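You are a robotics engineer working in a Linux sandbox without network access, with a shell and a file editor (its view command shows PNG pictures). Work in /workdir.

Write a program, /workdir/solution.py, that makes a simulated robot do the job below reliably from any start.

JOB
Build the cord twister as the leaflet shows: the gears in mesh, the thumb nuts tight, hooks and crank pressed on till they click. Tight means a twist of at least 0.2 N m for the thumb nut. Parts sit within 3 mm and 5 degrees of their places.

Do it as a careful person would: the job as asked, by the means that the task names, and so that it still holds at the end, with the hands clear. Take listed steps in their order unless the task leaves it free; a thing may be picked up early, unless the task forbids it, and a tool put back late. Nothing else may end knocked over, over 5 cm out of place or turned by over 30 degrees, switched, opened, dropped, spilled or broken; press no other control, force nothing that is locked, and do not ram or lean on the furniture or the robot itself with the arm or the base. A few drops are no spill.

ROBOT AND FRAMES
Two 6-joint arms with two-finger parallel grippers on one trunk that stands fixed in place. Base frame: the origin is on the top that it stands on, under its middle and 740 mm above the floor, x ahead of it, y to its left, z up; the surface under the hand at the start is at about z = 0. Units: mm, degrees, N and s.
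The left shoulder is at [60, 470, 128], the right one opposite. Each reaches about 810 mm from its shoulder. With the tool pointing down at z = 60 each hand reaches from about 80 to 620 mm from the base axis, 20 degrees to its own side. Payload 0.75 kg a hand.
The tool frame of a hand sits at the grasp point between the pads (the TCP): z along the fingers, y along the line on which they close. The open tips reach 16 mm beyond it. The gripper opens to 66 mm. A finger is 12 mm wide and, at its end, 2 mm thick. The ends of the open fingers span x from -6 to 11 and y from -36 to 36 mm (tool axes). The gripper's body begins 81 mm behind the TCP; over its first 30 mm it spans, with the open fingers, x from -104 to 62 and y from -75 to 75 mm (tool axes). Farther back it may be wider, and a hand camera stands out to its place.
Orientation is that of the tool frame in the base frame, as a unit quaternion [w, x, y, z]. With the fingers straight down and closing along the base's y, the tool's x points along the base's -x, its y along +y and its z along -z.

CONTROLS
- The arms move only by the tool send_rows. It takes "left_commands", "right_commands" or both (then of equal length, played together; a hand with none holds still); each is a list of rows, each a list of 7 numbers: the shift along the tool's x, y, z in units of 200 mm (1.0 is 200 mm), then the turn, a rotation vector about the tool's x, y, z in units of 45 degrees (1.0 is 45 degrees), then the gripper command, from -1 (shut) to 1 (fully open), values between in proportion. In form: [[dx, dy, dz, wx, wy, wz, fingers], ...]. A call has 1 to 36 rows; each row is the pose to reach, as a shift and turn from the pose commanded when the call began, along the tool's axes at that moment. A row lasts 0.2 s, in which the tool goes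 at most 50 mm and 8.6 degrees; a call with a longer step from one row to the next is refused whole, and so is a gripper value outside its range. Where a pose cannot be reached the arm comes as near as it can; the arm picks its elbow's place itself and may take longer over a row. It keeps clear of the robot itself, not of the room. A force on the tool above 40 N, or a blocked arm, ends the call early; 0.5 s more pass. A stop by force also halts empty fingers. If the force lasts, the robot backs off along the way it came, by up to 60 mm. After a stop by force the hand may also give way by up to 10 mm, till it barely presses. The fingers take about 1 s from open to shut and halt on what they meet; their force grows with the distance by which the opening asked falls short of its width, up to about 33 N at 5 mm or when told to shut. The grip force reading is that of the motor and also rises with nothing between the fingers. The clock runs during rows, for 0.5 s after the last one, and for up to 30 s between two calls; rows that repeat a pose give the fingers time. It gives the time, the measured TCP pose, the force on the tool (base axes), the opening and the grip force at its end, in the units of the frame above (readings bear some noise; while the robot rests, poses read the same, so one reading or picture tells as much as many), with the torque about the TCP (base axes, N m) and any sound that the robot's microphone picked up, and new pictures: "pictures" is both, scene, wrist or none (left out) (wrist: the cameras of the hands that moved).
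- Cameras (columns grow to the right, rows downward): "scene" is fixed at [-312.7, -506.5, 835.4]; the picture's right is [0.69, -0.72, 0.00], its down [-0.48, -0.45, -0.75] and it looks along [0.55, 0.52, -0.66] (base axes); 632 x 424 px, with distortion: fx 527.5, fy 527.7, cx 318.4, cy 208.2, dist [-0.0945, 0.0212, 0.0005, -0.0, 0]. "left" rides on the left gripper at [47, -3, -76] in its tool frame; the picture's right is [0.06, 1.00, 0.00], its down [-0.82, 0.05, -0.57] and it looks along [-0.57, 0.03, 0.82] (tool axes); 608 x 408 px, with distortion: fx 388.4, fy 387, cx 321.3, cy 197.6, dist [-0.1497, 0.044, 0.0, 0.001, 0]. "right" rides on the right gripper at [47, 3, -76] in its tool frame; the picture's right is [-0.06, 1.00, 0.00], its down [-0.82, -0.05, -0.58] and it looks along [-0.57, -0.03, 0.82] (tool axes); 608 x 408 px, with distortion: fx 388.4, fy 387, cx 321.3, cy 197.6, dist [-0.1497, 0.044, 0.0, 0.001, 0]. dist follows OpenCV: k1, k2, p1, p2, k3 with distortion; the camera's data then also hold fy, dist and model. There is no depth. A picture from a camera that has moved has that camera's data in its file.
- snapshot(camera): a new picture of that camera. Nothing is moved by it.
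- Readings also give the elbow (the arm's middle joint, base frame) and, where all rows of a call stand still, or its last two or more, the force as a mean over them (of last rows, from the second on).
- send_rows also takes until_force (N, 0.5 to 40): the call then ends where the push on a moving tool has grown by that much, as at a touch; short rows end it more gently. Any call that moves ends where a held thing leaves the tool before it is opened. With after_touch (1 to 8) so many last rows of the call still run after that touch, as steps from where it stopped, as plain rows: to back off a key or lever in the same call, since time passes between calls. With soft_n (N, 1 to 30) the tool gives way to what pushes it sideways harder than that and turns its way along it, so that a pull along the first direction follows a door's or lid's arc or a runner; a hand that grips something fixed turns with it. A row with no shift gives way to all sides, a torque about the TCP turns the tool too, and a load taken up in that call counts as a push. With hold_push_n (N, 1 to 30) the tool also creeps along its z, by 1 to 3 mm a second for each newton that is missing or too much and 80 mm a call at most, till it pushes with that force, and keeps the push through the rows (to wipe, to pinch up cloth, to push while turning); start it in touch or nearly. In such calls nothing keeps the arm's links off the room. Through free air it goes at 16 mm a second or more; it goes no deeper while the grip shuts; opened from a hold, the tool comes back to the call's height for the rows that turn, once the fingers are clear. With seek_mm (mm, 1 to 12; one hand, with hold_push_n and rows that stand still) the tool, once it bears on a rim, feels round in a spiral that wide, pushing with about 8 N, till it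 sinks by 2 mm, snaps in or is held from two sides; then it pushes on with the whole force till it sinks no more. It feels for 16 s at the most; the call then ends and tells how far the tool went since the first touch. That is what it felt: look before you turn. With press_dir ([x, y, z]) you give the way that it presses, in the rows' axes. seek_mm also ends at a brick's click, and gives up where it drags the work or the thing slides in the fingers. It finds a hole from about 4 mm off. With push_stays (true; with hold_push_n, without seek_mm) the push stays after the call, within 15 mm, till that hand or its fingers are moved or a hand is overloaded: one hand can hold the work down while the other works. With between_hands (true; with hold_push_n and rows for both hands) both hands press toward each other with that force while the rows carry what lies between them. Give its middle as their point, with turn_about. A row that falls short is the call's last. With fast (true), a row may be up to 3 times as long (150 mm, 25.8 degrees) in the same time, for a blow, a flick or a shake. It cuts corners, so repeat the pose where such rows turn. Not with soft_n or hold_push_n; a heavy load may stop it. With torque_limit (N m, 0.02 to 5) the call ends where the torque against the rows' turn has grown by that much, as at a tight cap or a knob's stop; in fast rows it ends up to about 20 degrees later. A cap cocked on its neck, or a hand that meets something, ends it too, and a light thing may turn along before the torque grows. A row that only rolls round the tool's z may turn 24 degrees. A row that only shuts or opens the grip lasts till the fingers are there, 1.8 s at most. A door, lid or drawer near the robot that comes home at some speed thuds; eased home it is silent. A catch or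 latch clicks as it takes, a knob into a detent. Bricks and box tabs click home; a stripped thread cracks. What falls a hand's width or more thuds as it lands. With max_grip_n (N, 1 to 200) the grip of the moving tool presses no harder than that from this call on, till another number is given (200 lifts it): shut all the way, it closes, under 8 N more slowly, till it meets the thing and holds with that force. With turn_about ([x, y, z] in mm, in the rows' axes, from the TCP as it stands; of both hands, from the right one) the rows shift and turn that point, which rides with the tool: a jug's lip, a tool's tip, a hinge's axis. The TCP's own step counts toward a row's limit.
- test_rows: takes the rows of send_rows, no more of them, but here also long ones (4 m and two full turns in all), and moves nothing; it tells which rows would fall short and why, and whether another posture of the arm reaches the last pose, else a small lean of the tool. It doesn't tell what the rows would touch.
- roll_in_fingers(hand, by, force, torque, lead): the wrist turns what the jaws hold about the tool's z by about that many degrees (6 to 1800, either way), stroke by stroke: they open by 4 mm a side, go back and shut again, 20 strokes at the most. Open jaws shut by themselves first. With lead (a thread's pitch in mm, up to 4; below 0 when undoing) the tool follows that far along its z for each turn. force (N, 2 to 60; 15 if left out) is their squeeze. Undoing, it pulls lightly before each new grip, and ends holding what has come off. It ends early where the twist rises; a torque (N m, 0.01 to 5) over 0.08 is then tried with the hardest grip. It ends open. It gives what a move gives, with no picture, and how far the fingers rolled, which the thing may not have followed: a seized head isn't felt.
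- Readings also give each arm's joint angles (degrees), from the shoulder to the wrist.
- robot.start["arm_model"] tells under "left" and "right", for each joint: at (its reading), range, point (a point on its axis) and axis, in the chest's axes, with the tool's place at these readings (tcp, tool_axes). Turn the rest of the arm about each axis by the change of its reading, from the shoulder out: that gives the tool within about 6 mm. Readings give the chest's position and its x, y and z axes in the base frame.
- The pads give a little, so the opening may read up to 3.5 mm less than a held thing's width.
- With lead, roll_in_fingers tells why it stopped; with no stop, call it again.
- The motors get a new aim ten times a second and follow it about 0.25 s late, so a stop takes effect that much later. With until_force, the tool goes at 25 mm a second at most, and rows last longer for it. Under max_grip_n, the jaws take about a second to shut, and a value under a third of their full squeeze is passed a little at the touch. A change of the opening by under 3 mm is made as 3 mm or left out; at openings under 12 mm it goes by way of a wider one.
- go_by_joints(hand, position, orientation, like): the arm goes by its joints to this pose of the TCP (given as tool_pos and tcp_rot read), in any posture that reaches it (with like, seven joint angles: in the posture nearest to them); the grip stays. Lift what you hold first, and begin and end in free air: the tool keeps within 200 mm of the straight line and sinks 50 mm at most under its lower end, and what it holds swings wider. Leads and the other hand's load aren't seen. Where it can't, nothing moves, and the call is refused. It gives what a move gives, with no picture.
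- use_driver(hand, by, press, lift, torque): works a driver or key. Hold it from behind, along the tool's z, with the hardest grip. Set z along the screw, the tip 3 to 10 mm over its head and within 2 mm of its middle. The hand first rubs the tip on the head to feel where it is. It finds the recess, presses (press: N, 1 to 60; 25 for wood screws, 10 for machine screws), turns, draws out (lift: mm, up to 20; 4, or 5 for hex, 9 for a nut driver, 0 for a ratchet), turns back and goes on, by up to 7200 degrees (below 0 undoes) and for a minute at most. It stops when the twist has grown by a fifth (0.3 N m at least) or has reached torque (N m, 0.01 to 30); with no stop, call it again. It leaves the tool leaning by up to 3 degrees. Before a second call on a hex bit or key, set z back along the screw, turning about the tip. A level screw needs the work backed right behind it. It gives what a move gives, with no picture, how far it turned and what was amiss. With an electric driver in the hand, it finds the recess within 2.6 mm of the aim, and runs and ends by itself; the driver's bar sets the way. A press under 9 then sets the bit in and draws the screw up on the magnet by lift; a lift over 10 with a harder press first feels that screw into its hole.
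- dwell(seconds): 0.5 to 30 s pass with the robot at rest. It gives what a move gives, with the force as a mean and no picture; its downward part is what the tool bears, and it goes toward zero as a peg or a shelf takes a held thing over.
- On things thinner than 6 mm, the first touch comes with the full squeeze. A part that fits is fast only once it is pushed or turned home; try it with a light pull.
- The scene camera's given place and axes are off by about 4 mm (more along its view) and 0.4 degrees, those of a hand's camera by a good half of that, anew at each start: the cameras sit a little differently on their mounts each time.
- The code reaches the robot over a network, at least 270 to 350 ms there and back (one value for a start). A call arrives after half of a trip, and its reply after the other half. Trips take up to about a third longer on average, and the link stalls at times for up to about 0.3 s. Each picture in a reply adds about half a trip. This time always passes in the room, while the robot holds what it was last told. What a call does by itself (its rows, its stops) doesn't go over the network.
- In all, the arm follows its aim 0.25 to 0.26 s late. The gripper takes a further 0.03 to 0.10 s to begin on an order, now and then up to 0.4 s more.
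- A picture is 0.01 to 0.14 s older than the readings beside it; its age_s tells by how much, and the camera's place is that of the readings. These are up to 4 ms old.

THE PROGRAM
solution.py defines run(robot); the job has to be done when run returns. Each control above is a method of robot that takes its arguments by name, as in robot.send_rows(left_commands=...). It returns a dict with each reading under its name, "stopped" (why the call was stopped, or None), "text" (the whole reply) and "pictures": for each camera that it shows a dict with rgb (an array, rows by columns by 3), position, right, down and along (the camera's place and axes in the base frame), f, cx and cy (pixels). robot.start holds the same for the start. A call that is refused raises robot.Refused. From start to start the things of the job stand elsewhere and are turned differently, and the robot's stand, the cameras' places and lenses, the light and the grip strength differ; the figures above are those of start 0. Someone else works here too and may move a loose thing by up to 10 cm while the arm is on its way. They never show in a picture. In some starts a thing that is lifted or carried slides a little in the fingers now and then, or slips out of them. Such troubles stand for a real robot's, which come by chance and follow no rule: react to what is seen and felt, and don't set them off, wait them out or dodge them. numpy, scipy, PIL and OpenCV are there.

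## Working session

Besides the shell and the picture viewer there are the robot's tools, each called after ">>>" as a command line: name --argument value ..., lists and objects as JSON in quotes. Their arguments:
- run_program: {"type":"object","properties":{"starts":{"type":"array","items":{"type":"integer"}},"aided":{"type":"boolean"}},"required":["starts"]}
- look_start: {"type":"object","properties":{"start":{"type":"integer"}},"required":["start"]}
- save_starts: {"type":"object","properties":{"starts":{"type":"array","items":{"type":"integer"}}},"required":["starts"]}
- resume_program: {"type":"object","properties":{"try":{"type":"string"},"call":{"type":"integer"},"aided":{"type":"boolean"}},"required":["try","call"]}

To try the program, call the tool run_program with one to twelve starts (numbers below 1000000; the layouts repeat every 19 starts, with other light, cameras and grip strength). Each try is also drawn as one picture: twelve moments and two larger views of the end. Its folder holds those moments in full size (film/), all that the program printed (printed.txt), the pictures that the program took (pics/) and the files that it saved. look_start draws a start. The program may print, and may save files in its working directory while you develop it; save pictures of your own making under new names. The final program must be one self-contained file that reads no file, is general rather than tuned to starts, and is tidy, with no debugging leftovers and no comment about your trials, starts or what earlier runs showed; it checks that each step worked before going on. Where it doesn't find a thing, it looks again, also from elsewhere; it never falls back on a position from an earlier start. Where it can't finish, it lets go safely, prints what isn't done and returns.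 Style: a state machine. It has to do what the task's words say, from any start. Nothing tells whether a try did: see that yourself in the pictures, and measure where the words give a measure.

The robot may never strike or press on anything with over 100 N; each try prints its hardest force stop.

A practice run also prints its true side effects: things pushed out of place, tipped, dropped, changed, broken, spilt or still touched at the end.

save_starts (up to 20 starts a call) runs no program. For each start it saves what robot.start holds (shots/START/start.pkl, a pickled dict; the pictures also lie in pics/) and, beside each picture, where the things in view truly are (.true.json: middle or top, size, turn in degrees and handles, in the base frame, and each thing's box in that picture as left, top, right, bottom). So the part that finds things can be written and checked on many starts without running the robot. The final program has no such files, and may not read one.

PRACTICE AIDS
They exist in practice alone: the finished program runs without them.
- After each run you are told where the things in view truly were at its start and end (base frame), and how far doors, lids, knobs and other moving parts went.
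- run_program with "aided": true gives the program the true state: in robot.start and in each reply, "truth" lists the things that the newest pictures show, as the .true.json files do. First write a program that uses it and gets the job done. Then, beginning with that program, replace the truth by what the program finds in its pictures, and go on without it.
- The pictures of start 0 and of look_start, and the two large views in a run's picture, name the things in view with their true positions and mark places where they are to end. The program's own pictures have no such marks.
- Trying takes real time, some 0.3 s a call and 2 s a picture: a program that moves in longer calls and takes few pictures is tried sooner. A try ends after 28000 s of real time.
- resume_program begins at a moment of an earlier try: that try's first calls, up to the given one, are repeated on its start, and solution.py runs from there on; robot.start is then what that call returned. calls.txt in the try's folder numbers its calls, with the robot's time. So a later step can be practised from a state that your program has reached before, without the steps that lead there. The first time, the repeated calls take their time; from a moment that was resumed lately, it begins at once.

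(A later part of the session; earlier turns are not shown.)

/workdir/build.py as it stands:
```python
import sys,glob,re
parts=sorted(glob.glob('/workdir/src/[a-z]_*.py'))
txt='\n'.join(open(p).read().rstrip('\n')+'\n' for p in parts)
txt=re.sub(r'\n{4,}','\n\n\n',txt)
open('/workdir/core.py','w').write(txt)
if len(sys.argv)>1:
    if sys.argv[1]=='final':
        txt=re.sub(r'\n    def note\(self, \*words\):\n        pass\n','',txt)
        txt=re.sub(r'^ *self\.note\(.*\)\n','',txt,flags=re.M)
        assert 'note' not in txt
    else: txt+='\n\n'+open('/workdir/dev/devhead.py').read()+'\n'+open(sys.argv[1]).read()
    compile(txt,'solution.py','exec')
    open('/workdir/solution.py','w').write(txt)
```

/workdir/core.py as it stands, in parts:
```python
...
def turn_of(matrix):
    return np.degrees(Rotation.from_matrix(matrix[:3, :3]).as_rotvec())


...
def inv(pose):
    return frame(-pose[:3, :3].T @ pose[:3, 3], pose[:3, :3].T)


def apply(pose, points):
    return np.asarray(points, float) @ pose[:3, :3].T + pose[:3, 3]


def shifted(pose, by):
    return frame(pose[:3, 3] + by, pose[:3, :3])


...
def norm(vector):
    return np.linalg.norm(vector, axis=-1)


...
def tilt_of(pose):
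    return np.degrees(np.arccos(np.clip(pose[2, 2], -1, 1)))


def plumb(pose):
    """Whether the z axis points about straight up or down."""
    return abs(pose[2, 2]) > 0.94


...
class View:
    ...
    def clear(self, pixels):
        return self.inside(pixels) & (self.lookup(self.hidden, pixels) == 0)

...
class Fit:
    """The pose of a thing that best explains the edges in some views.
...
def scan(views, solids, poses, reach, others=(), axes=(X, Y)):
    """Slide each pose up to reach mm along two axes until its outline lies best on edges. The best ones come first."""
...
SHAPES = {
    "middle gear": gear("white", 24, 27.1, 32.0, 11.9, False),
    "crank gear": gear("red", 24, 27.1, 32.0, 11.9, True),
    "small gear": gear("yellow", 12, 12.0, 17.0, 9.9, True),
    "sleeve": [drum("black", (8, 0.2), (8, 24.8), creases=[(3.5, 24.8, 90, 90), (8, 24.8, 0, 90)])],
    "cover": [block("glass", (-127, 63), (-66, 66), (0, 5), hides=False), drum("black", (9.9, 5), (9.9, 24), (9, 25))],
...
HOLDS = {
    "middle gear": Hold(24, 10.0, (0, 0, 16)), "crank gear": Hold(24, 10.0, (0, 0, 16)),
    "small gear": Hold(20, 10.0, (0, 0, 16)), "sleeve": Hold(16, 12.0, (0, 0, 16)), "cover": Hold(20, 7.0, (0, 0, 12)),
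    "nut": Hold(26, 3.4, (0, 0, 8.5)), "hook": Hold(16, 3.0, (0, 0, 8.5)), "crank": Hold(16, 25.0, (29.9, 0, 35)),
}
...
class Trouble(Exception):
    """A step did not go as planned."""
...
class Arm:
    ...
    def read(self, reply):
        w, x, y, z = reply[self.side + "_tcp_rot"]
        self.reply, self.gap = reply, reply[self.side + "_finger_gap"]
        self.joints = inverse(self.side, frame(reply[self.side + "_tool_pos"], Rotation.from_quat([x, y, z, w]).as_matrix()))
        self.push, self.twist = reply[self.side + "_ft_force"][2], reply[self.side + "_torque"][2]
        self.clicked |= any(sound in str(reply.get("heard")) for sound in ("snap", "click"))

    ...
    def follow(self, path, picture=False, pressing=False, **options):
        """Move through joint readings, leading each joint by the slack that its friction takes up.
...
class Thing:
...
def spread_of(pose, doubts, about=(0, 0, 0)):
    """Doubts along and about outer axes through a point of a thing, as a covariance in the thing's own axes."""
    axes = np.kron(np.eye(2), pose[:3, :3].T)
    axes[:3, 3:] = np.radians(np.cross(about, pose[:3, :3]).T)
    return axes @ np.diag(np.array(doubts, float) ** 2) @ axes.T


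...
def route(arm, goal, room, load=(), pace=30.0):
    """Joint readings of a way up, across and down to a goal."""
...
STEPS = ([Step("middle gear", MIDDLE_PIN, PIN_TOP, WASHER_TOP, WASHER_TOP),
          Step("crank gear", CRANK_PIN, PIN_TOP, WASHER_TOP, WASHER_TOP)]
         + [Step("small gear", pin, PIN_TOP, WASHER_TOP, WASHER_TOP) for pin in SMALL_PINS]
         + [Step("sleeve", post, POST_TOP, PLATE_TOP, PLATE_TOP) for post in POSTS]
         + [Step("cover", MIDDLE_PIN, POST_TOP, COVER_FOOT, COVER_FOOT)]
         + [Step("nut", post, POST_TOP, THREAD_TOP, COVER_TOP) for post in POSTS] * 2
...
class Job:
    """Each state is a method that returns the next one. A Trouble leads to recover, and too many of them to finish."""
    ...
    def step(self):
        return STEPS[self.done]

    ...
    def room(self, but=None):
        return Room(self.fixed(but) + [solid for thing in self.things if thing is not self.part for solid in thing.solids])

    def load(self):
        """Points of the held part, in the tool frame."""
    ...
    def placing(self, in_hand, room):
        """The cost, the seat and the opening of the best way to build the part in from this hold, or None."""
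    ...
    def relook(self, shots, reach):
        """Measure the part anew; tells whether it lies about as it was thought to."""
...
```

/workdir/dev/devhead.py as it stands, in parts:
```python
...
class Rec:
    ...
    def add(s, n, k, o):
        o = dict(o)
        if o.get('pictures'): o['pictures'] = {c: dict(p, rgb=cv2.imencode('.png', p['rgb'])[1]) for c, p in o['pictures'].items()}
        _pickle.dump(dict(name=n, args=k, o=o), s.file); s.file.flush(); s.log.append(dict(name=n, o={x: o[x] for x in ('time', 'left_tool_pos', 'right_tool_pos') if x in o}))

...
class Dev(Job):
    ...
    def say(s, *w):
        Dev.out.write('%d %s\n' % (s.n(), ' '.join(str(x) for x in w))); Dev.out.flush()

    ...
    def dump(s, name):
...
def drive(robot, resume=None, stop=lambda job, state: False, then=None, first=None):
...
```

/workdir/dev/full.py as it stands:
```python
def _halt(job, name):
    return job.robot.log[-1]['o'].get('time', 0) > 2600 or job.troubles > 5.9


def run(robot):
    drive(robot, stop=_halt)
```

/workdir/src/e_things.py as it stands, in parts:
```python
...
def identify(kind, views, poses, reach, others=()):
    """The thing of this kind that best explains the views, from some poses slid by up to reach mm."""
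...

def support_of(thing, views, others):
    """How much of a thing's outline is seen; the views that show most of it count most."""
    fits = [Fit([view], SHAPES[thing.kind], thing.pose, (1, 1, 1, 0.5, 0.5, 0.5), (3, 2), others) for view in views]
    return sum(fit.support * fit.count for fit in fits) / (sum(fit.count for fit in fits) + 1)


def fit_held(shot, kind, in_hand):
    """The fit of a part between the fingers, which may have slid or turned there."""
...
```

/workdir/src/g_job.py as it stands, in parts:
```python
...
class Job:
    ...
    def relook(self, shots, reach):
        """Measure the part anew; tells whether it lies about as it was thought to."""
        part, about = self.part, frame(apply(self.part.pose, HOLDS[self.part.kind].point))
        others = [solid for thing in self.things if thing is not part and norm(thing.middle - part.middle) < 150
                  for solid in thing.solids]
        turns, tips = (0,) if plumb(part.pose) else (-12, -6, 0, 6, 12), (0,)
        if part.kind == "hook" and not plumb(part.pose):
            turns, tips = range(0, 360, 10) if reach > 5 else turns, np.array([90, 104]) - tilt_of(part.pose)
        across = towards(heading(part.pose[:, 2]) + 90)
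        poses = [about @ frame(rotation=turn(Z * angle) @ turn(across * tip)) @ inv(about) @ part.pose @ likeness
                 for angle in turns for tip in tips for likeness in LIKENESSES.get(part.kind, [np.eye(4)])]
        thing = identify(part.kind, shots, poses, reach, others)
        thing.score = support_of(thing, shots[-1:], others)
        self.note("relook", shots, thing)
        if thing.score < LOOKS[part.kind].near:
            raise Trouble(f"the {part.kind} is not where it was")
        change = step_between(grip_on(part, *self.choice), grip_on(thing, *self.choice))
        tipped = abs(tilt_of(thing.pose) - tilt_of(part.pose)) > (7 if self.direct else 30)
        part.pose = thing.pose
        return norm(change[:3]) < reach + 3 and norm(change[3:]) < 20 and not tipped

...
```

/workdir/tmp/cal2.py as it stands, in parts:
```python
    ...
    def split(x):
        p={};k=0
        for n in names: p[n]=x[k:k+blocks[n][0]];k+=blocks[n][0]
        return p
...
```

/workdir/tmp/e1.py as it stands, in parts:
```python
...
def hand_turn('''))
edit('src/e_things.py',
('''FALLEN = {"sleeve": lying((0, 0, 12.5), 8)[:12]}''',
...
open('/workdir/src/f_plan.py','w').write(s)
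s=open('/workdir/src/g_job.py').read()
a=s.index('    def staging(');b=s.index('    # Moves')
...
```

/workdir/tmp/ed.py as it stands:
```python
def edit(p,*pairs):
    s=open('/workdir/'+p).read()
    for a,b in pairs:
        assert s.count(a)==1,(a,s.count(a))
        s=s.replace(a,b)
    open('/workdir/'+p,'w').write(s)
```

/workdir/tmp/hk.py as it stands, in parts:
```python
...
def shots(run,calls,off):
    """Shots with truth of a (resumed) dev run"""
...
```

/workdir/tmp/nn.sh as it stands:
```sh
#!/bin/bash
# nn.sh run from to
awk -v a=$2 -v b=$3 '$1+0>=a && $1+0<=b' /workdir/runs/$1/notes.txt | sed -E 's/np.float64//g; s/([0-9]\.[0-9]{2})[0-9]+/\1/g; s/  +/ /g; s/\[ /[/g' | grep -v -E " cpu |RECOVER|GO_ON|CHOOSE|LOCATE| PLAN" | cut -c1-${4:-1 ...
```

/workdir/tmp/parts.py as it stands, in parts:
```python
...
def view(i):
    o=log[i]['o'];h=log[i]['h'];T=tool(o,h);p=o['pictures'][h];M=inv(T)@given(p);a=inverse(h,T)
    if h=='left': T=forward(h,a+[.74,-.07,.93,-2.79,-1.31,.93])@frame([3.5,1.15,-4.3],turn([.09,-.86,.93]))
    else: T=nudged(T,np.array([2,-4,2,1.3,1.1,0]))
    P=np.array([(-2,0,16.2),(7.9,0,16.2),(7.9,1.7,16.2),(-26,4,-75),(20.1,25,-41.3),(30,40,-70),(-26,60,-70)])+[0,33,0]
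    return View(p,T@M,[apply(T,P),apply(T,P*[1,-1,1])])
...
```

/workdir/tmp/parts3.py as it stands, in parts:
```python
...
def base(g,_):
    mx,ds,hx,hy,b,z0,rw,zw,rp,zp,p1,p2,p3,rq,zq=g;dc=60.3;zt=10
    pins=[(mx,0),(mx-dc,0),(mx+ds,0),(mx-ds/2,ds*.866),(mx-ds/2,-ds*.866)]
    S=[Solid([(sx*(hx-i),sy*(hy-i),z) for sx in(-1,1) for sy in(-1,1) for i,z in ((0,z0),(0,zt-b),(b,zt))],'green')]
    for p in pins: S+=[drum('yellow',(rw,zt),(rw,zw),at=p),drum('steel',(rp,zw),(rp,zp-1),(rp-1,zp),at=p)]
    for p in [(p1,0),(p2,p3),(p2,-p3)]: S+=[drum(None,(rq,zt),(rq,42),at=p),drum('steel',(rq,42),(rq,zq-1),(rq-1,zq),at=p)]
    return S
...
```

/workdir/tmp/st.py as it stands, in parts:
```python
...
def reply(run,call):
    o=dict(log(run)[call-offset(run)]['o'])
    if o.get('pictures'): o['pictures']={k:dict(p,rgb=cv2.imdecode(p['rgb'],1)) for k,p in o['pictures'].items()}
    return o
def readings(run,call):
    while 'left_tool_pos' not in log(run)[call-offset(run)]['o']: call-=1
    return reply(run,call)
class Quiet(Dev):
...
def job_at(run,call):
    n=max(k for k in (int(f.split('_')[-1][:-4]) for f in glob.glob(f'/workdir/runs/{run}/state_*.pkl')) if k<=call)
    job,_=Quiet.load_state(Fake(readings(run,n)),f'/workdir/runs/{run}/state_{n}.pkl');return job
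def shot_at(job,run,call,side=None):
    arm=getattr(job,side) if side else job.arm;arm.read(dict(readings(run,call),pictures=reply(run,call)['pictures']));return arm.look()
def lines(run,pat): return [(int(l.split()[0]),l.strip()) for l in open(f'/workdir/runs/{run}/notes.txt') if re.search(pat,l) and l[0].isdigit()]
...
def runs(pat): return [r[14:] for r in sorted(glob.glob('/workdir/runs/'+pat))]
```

View /workdir/tmp/a.png

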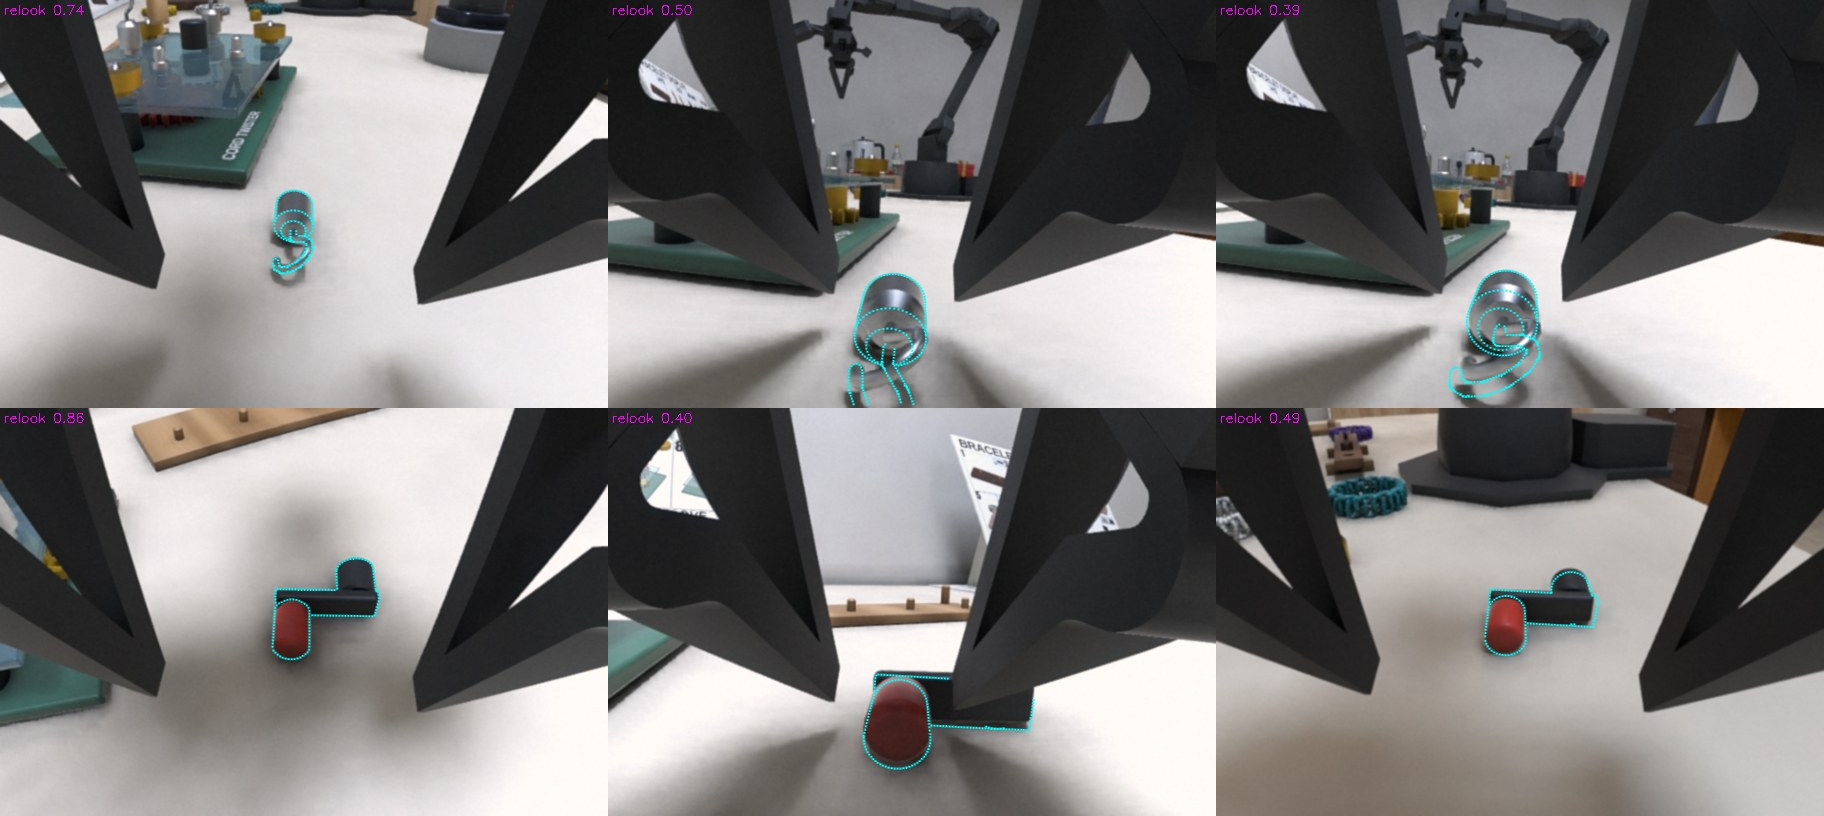

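```bash
cd /workdir; export PYTHONPATH=$PYTHONPATH:.:tmp; cat > tmp/rl.py <<'E'
from st import *
def cases(run):
    N=lines(run,'.')
    for i,(c,l) in enumerate(N):
        if ' GRASP ' not in l: continue
        M=[x for x in N[i+1:i+6] if ' cpu ' not in x[1]]
        if not M or ' relook ' not in M[0][1]: continue
        job=job_at(run,c);side=l.split()[3];job.arm=getattr(job,side)
        d=pickle.load(open(f'runs/{run}/state_{c}.pkl','rb'))
        if d[2]!='grasp': continue
        s0=shot_at(job,run,c,side);s1=shot_at(job,run,M[0][0],side);H=T=None
        if len(M)>3 and ' gripped ' in M[1][1] and ' hold ' in M[2][1] and float(M[2][1].split()[2])>0.6:
            job.arm.read(readings(run,M[1][0]-1));T=job.arm.pose;H=job_at(run,M[2][0]).in_hand
        yield c,job,s0,s1,T,H
def single(job,s0,s1,lean):
    part=job.part
    others=[solid for thing in job.things if thing is not part and norm(thing.middle-part.middle)<150 for solid in thing.solids]
    k=0.5 if plumb(part.pose) else lean
    pose=scan([s1],SHAPES[part.kind],[part.pose],5,others,s1.camera[:3,:2].T)[0]
    f=Fit([s1],SHAPES[part.kind],pose,spread_of(pose,(2,2,2,k,k,lean),HOLDS[part.kind].point),(5,3,2),others)
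    return Thing(part.kind,f.pose,f.support)
def one(run):
    out=[]
    for c,job,s0,s1,T,H in cases(run):
        part=job.part;old=part.pose.copy();Quiet.notes.clear()
        try: ok=job.relook([s0,s1],3)
        except Trouble: ok=False
        A=Quiet.notes[-1][2];part.pose=old;V=[A,single(job,s0,s1,2),single(job,s0,s1,0.7)];r=[]
        for t in V:
            e=[np.nan]*3
            if H is not None:
                p=HOLDS[part.kind].point;G=inv(T)@t.pose;d=apply(G,p)-apply(H,p);e=[d[0],d[2],np.degrees(np.arccos(min(1,G[:3,2]@H[:3,2])))]
            r+=[t.score,*e]
        out.append((run,c,part.kind+(' steep' if abs(job.choice[1])>40 else ''),ok,r))
    return out
if __name__=='__main__':
    import multiprocessing as mp
    R=sum(mp.Pool(2).map(one,runs('03[45]_*')),[]);pickle.dump(R,open('tmp/rl.pkl','wb'))
    for k in sorted(set(r[2] for r in R)):
        A=np.array([r[4] for r in R if r[2]==k]);print(k,len(A),'fails',sum(not r[3] for r in R if r[2]==k))
        for j in range(3): B=A[:,4*j:4*j+4];print('    score min/5/50',np.percentile(B[:,0],[0,5,50]),'mean',np.nanmean(B[:,1:],0),'sd',np.nanstd(B[:,1:],0),'max',np.nanmax(abs(B[:,1:]),0))
    for r in R:
        if not r[3]: print(r[:3],np.array(r[4])[::4])
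E
time python3 tmp/rl.py 2>&1 | grep -v Warn
```

```text
  for j in range(3): B=A[:,4*j:4*j+4];print('    score min/5/50',np.percentile(B[:,0],[0,5,50]),'mean',np.nanmean(B[:,1:],0),'sd',np.nanstd(B[:,1:],0),'max',np.nanmax(abs(B[:,1:]),0))
  var = nanvar(a, axis=axis, dtype=dtype, out=out, ddof=ddof,
  for j in range(3): B=A[:,4*j:4*j+4];print('    score min/5/50',np.percentile(B[:,0],[0,5,50]),'mean',np.nanmean(B[:,1:],0),'sd',np.nanstd(B[:,1:],0),'max',np.nanmax(abs(B[:,1:]),0))
cover 19 fails 0
    score min/5/50 [0.87 0.95 0.99] mean [0.28 0.21 0.6 ] sd [0.49 0.73 0.52] max [1.18 2.43 1.9 ]
    score min/5/50 [0.82 0.94 1.  ] mean [0.27 0.23 0.53] sd [0.48 0.68 0.55] max [1.17 2.39 2.03]
    score min/5/50 [0.83 0.96 1.  ] mean [0.28 0.22 0.53] sd [0.48 0.68 0.54] max [1.17 2.39 2.04]
crank 13 fails 0
    score min/5/50 [0.68 0.68 0.78] mean [0.28 0.78 3.36] sd [1.3  1.15 2.96] max [3.19 3.82 8.64]
    score min/5/50 [0.73 0.74 0.79] mean [0.21 1.08 4.06] sd [1.32 1.22 3.47] max [3.19 3.84 9.37]
    score min/5/50 [0.7  0.72 0.77] mean [0.23 0.83 4.3 ] sd [1.3  1.15 3.78] max [ 3.22  3.79 10.51]
crank gear 20 fails 0
    score min/5/50 [0.71 0.73 0.83] mean [0.24 0.84 0.33] sd [0.53 0.51 0.16] max [1.34 2.11 0.67]
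    score min/5/50 [0.7  0.75 0.84] mean [0.42 0.58 0.33] sd [0.55 0.41 0.16] max [1.57 1.35 0.72]
    score min/5/50 [0.7  0.75 0.84] mean [0.42 0.59 0.33] sd [0.55 0.41 0.16] max [1.57 1.35 0.73]
crank steep 15 fails 2
    score min/5/50 [0.39 0.39 0.66] mean [ 0.75 -0.93  2.14] sd [0.97 1.26 1.61] max [2.21 3.05 5.61]
    score min/5/50 [0.59 0.6  0.75] mean [0.29 0.06 1.55] sd [0.81 1.29 1.  ] max [1.65 2.4  3.83]
    score min/5/50 [0.6  0.61 0.75] mean [ 0.3  -0.05  1.65] sd [0.82 1.22 0.97] max [1.65 2.55 3.94]
hook 47 fails 0
    score min/5/50 [0.45 0.54 0.68] mean [ 0.56 -0.39  0.79] sd [1.01 1.09 0.53] max [4.17 3.09 2.21]
    score min/5/50 [0.36 0.5  0.66] mean [0.4  0.08 1.27] sd [0.89 0.85 2.37] max [ 3.92  2.03 15.09]
    score min/5/50 [0.32 0.48 0.65] mean [0.42 0.05 1.43] sd [0.91 0.84 2.56] max [ 3.93  2.37 16.39]
hook steep 47 fails 6
    score min/5/50 [0.37 0.46 0.69] mean [ 0.38 -0.1   1.04] sd [0.49 0.75 0.74] max [1.58 2.88 3.94]
    score min/5/50 [0.6  0.62 0.68] mean [0.22 0.27 1.18] sd [0.47 0.69 0.89] max [1.35 1.92 4.17]
    score min/5/50 [0.56 0.61 0.68] mean [0.21 0.27 1.12] sd [0.46 0.69 0.88] max [1.33 2.06 4.14]
middle gear 20 fails 0
    score min/5/50 [0.58 0.58 0.64] mean [0.26 0.45 0.71] sd [0.46 0.46 0.37] max [1.29 1.15 1.56]
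    score min/5/50 [0.58 0.59 0.64] mean [0.22 0.35 0.83] sd [0.39 0.41 0.36] max [0.92 1.07 1.5 ]
    score min/5/50 [0.58 0.6  0.64] mean [0.22 0.34 0.83] sd [0.39 0.41 0.36] max [0.94 1.07 1.51]
nut 69 fails 3
    score min/5/50 [0.   0.81 0.91] mean [ 1.78 -1.47  4.94] sd [ 1.28  0.63 22.46] max [  6.53   3.9  178.79]
    score min/5/50 [0.   0.79 0.92] mean [ 1.78 -1.47  2.07] sd [1.28 0.57 0.77] max [6.54 3.8  4.8 ]
    score min/5/50 [0.   0.8  0.92] mean [ 1.78 -1.46  2.07] sd [1.28 0.57 0.77] max [6.53 3.8  4.8 ]
sleeve 63 fails 1
    score min/5/50 [0.   0.65 0.88] mean [0.17 0.51 0.47] sd [0.49 0.6  0.39] max [1.22 2.4  2.68]
    score min/5/50 [0.   0.64 0.88] mean [0.15 0.55 0.44] sd [0.54 0.48 0.4 ] max [1.6  2.64 2.65]
    score min/5/50 [0.   0.64 0.89] mean [0.15 0.55 0.44] sd [0.54 0.48 0.4 ] max [1.6  2.65 2.66]
sleeve steep 3 fails 0
    score min/5/50 [0.61 0.61 0.62] mean [nan nan nan] sd [nan nan nan] max [nan nan nan]
    score min/5/50 [0.62 0.63 0.63] mean [nan nan nan] sd [nan nan nan] max [nan nan nan]
    score min/5/50 [0.62 0.63 0.63] mean [nan nan nan] sd [nan nan nan] max [nan nan nan]
small gear 60 fails 0
    score min/5/50 [0.76 0.79 0.84] mean [-0.01  0.83  0.5 ] sd [0.55 0.54 0.32] max [1.74 2.86 1.51]
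    score min/5/50 [0.72 0.76 0.83] mean [0.08 0.68 0.54] sd [0.56 0.56 0.33] max [1.78 2.69 1.4 ]
    score min/5/50 [0.73 0.76 0.84] mean [0.07 0.68 0.54] sd [0.56 0.55 0.33] max [1.77 2.68 1.4 ]
('034_start33', 480, 'nut') [0. 0. 0.]
('034_start34', 209, 'sleeve') [0. 0. 0.]
('034_start38', 623, 'hook steep') [0.47 0.72 0.73]
('035_start39', 470, 'nut') [0. 0. 0.]
('035_start40', 671, 'hook steep') [0.5  0.69 0.69]
('035_start40', 678, 'hook steep') [0.39 0.63 0.62]
('035_start40', 685, 'hook steep') [0.45 0.69 0.7 ]
('035_start40', 730, 'hook steep') [0.47 0.64 0.61]
('035_start40', 814, 'crank steep') [0.4  0.8  0.81]
('035_start41', 346, 'nut') [0.91 0.79 0.79]
('035_start50', 758, 'hook steep') [0.37 0.68 0.69]
('035_start50', 811, 'crank steep') [0.39 0.83 0.83]
real	0m49.755s
user	1m29.640s
sys	0m0.700s
```

```bash
cd /workdir; export PYTHONPATH=$PYTHONPATH:.:tmp; python3 - <<'E'
from ed import edit
edit('src/g_job.py',('''        thing = identify(part.kind, shots, poses, reach, others)
        thing.score = support_of(thing, shots[-1:], others)
''','''        rivals = [identify(part.kind, shots, poses, reach, others), refitted(part, shots[-1], others)][:len(shots)]
        for thing in rivals:
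            thing.score = support_of(thing, shots[-1:], others)
        thing = max(rivals, key=lambda thing: thing.score)
'''))
edit('src/e_things.py',('''def support_of(''','''def refitted(thing, view, others):
    """The thing as one more view has it, if it has hardly turned."""
    pose, lean = scan([view], SHAPES[thing.kind], [thing.pose], 5, others, view.camera[:3, :2].T)[0], 0.5 if plumb(thing.pose) else 2
    spread = spread_of(pose, (2, 2, 2, lean, lean, 2), HOLDS[thing.kind].point)
    return Thing(thing.kind, Fit([view], SHAPES[thing.kind], pose, spread, (5, 3, 2), others).pose)


def support_of('''))
E
python3 build.py; cat > tmp/t4.py <<'E'
from rl import *
def two(run):
    out=[]
    for c,job,s0,s1,T,H in cases(run):
        if job.part.kind!='nut' or H is None: continue
        try: job.relook([s0,s1],3)
        except Trouble: continue
        G=inv(T)@job.part.pose;G[1,3]-=apply(G,HOLDS['nut'].point)[1]
        n=[x for x,l in lines(run,' hold ') if x>c][0];s=shot_at(job,run,n);f=fit_held(s,'nut',G);N=inv(s.tool)@f.pose
        out.append([f.support,job.arm.gap,*(N-G)[[0,2],3],*(H-N)[[0,2],3],turn_of(N@inv(G))[1],turn_of(H@inv(N))[1],job.choice[1]])
    return out
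import multiprocessing as mp
A=np.array(sum(mp.Pool(2).map(two,runs('03[45]_*')),[]));print('support gap | new hold - relook x z | old hold - new hold x z | turns');print(np.percentile(A,[0,10,50,90,100],axis=0))
E
python3 tmp/t4.py
```

```text
support gap | new hold - relook x z | old hold - new hold x z | turns
[[  0.77  23.    -4.87  -1.55  -3.16   0.34  -6.01  -3.12 -15.  ]
 [  0.86  23.    -2.06  -1.    -1.88   1.71  -0.27  -2.58   0.  ]
 [  0.92  23.9   -0.33  -0.33  -1.55   1.88   0.35  -2.15   0.  ]
 [  0.96  24.8    0.57   0.2   -1.37   2.26   0.7   -1.64   0.  ]
 [  0.98  25.1    1.85   0.7    0.56  18.92   1.   157.36  15.  ]]
```

```bash
cd /workdir; cat > dev/drops.py <<'E'
STEPS[12:15] = []
_dropped = set()
_carry, _go_on, _seek = Job.carry, Job.go_on, Job.seek
_names = {'nut': 'thumb nut', 'sleeve': 'spacer sleeve', 'cover': 'cover plate', 'hook': 'cord hook', 'crank': 'hand crank'}


def carry(s):
    if s.done in _dropped or s.done in SKIP: return _carry(s)
    way = s.placing(s.in_hand, s.room())
    if not way: return _carry(s)
    _dropped.add(s.done); rng = np.random.default_rng(int(abs(s.base[0, 3]) * 100) + s.done)
    path = route(s.arm, shifted(s.base @ way[1] @ inv(s.in_hand), Z * (s.step.entry + 22 - s.step.seat)), s.room(), s.load(), 22.0)
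    k = int(rng.integers(3, 8)); s.arm.follow(path[:k]); s.arm.opening = s.arm.gap + 12; s.arm.follow(path[k:k + 3])
    s.say(' DROP', s.part.kind, k, s.arm.pose[:3, 3])
    raise Trouble('dropped on purpose')


def go_on(s):
    s.fast |= s.step.kind == 'nut'
    return _go_on(s)


def seek(s):
    kind = s.part.kind; new = _seek(s)
    s.say(' truth', [(t['centre'], t['tilt']) for t in s.arm.reply.get('truth') or [] if t['name'] == _names.get(kind, kind)], 'mine', s.part and round(tilt_of(s.part.pose)))
    return new


Job.carry, Job.go_on, Job.seek = carry, go_on, seek
SKIP = ()


def _halt(job, name):
    return job.robot.log[-1]['o'].get('time', 0) > 3600 or job.troubles > 6.9


def run(robot):
    drive(robot, stop=_halt)
E
python3 build.py dev/full.py
```

```text
(no output)
```

```bash
cd /workdir; cat > dev/short.py <<'E'
def run(robot):
    first = []
    def halt(job, name):
        first.append(job.done)
        return job.done > first[0] or job.troubles > 5.9 or name == 'screw' and first.count(job.done) > 25
    drive(robot, stop=halt)
E
python3 build.py dev/short.py; grep -n -E "^(34[0-3]) " runs/035_start41/calls.txt | cut -c1-100
```

```text
340:340 823.0 s send_rows
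341:341 825.3 s send_rows
342:342 826.9 s send_rows
343:343 829.2 s send_rows
```

>>> resume_program --try "035_start41" --call 342 --aided true

```text
start 41: the program ran to its end; ended at 1120 s after 113 calls; force stops 0; side effects: none; picture: runs/036_start41/film.png
truly, at the start (base frame, mm): twister base middle [272.0, 141.0, 29.0], turned -85.0 degrees; middle gear middle [221.0, 508.0, 11.0], turned -104.0 degrees; crank gear middle [210.0, 410.0, 21.0], turned 64.0 degrees; small gear middle [461.0, 243.0, 21.0], turned 106.0 degrees; spacer sleeve middle [454.0, 6.0, 13.0], turned -75.0 degrees; small gear middle [409.0, 539.0, 21.0], turned -161.0 degrees; spacer sleeve middle [282.0, 404.0, 13.0], turned -16.0 degrees; small gear middle [449.0, 307.0, 21.0], turned 15.0 degrees; spacer sleeve middle [396.0, 320.0, 13.0], turned 67.0 degrees; cover plate middle [194.0, -160.0, 13.0], turned 61.0 degrees; thumb nut middle [285.0, 354.0, 7.0], turned -171.0 degrees; cord hook middle [410.0, -144.0, 6.0], turned 2.0 degrees; thumb nut middle [387.0, 256.0, 7.0], turned 79.0 degrees; cord hook middle [428.0, 66.0, 8.0], turned -159.0 degrees; thumb nut middle [122.0, 27.0, 7.0], turned -167.0 degrees; hand crank middle [490.0, -181.0, 9.0], turned -104.0 degrees
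truly, at the end (base frame, mm): twister base middle [271.0, 141.0, 29.0], turned -84.0 degrees; middle gear middle [274.0, 116.0, 24.0], turned -180.0 degrees; crank gear middle [268.0, 177.0, 34.0], turned 33.0 degrees; small gear middle [310.0, 143.0, 34.0], turned 122.0 degrees; spacer sleeve middle [226.0, 78.0, 24.0], turned -91.0 degrees; small gear middle [232.0, 135.0, 34.0], turned 3.0 degrees; spacer sleeve middle [262.0, 229.0, 24.0], turned -53.0 degrees; small gear middle [278.0, 71.0, 34.0], turned 61.0 degrees; spacer sleeve middle [329.0, 89.0, 24.0], turned 29.0 degrees; cover plate middle [270.0, 148.0, 49.0], turned -84.0 degrees; thumb nut middle [262.0, 229.0, 48.0], turned 139.0 degrees; cord hook middle [410.0, -144.0, 6.0], turned 2.0 degrees; thumb nut middle [329.0, 89.0, 48.0], turned 89.0 degrees; cord hook middle [428.0, 66.0, 8.0], turned -159.0 degrees; thumb nut middle [122.0, 27.0, 7.0], turned -167.0 degrees; cord hook middle [452.0, 149.0, 8.0], turned 34.0 degrees
resume 035_start41/state_342.pkl 0.33
done 11 of 19 calls 114 cpu 18
```

```bash
cd /workdir; bash tmp/nn.sh 036_start41 342 470 120 | grep -v -E "stroke|shut| nut 0.[789]|SCREW"; python3 build.py dev/drops.py
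```

```text
342 SEEK 10 left nut t=827
345 found [(array([370.9 , 282.34, 6.31]), (0.89))]
345 choice left [75, -40] 40 False
347 GRASP 10 left nut t=857
349 relook nut 0.67 [370.77 282.07 6.53] moved [-0.23 -0.11 0.27] tilt 180.0 n002
352 gripped 23.0 [0.11 0.67 0.56 -0.06 -0.06 0.07]
353 hold 0.71 n95 [0.19 0.22 -0.19 -0.08 1.41 -0.3 ] gap 23.0 n003
353 PUT_DOWN 10 left nut t=868
355 hold 0.84 n93 [-0.05 -0.02 3.93 -0.02 3.66 -0.07] gap 23.0 n004
358 put [210.66 320.3 12.66] [0.66 0.3 -1.71 -0.01 0.04 0.14]
360 choice left [180, (50.0)] 40 True
362 GRASP 10 left nut t=911
371 gripped 23.0 [0.76 0.48 0.04 0.04 -0.23 -0.17]
372 hold 0.99 n86 [-0.32 0.16 0.35 0.08 2.45 -0.1 ] gap 23.0 n007
372 CARRY 10 left nut t=928
374 hold 0.50 n50 [0.38 -0.12 -1.12 -0.13 -3.78 0.08] gap 23.0 n008
374 base 0.71 n129 [-0.21 -0.26 -0.8 0.08 -0. 0.08] n009
375 hold 0.57 n50 [0.47 -0.04 -0.11 0.07 4.55 -0.12] gap 23.0 n010
375 base 0.70 n134 [-0.35 -0.45 -0.61 0.05 -0.02 0.12] n011
375 INSERT 10 left nut t=939
380 over [-0.05 -0.37 -1.43 0.11 -0.09 0.19]
381 down 50.3 51.86 [0.33 -0.07] 3.1
382 down 44.5 48.16 [0.49 0.29] 3.9
385 CHECK 10 left nut t=953
386 base 0.78 n329 [-0.09 0.4 0.25 -0.16 0.1 -0.2 ] n012
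386 REACH_NUT 10 left nut t=957
442 REACH_NUT 10 left nut t=1085
444 TIGHTEN 10 left nut t=1096
451 twists [0. 0.42]
453 CHECK 10 left nut t=1110
455 base 0.75 n322 [-0.72 -0.36 -0.32 -0.06 0.07 -0.02] n013
```

```bash
cd /workdir; ls -l --time-style=full-iso runs/036_start41 | awk '{print $7,$9}' | sort | sed -n '2p;3p;$p'; ls -l --time-style=full-iso dev/short.py | awk '{print $7}'; for r in runs/035_*; do ls -l --time-style=full-iso $r | awk '{print $7}' | sort | sed -n '2p;$p' | cut -c1-8 | tr '\n' ' '; echo $r; done; uptime
```

```text
00:00:00.000000000 calls.txt
00:00:00.000000000 film.png
21:39:23.949572373 film
21:14:00.359133758
00:00:00 20:29:50 runs/035_start34
00:00:00 20:39:38 runs/035_start39
00:00:00 20:39:20 runs/035_start40
00:00:00 20:18:51 runs/035_start41
00:00:00 20:44:48 runs/035_start43
00:00:00 20:26:11 runs/035_start44
00:00:00 20:29:07 runs/035_start45
00:00:00 20:55:09 runs/035_start48
00:00:00 20:39:40 runs/035_start50
00:00:00 20:33:46 runs/035_start55
 21:39:52 up 10:49,  0 users,  load average: 0.02, 0.01, 0.04
```

```bash
cd /workdir; sed -i 's/if s.done in _dropped or s.done in SKIP:/if s.done in _dropped or (s.done + int(abs(s.left.errors[0]) * 1000)) % 2:/; /^SKIP/d' dev/drops.py; sed -i 's/> 3600/> 2300/' dev/drops.py; python3 build.py dev/drops.py
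```

```text
(no output)
```

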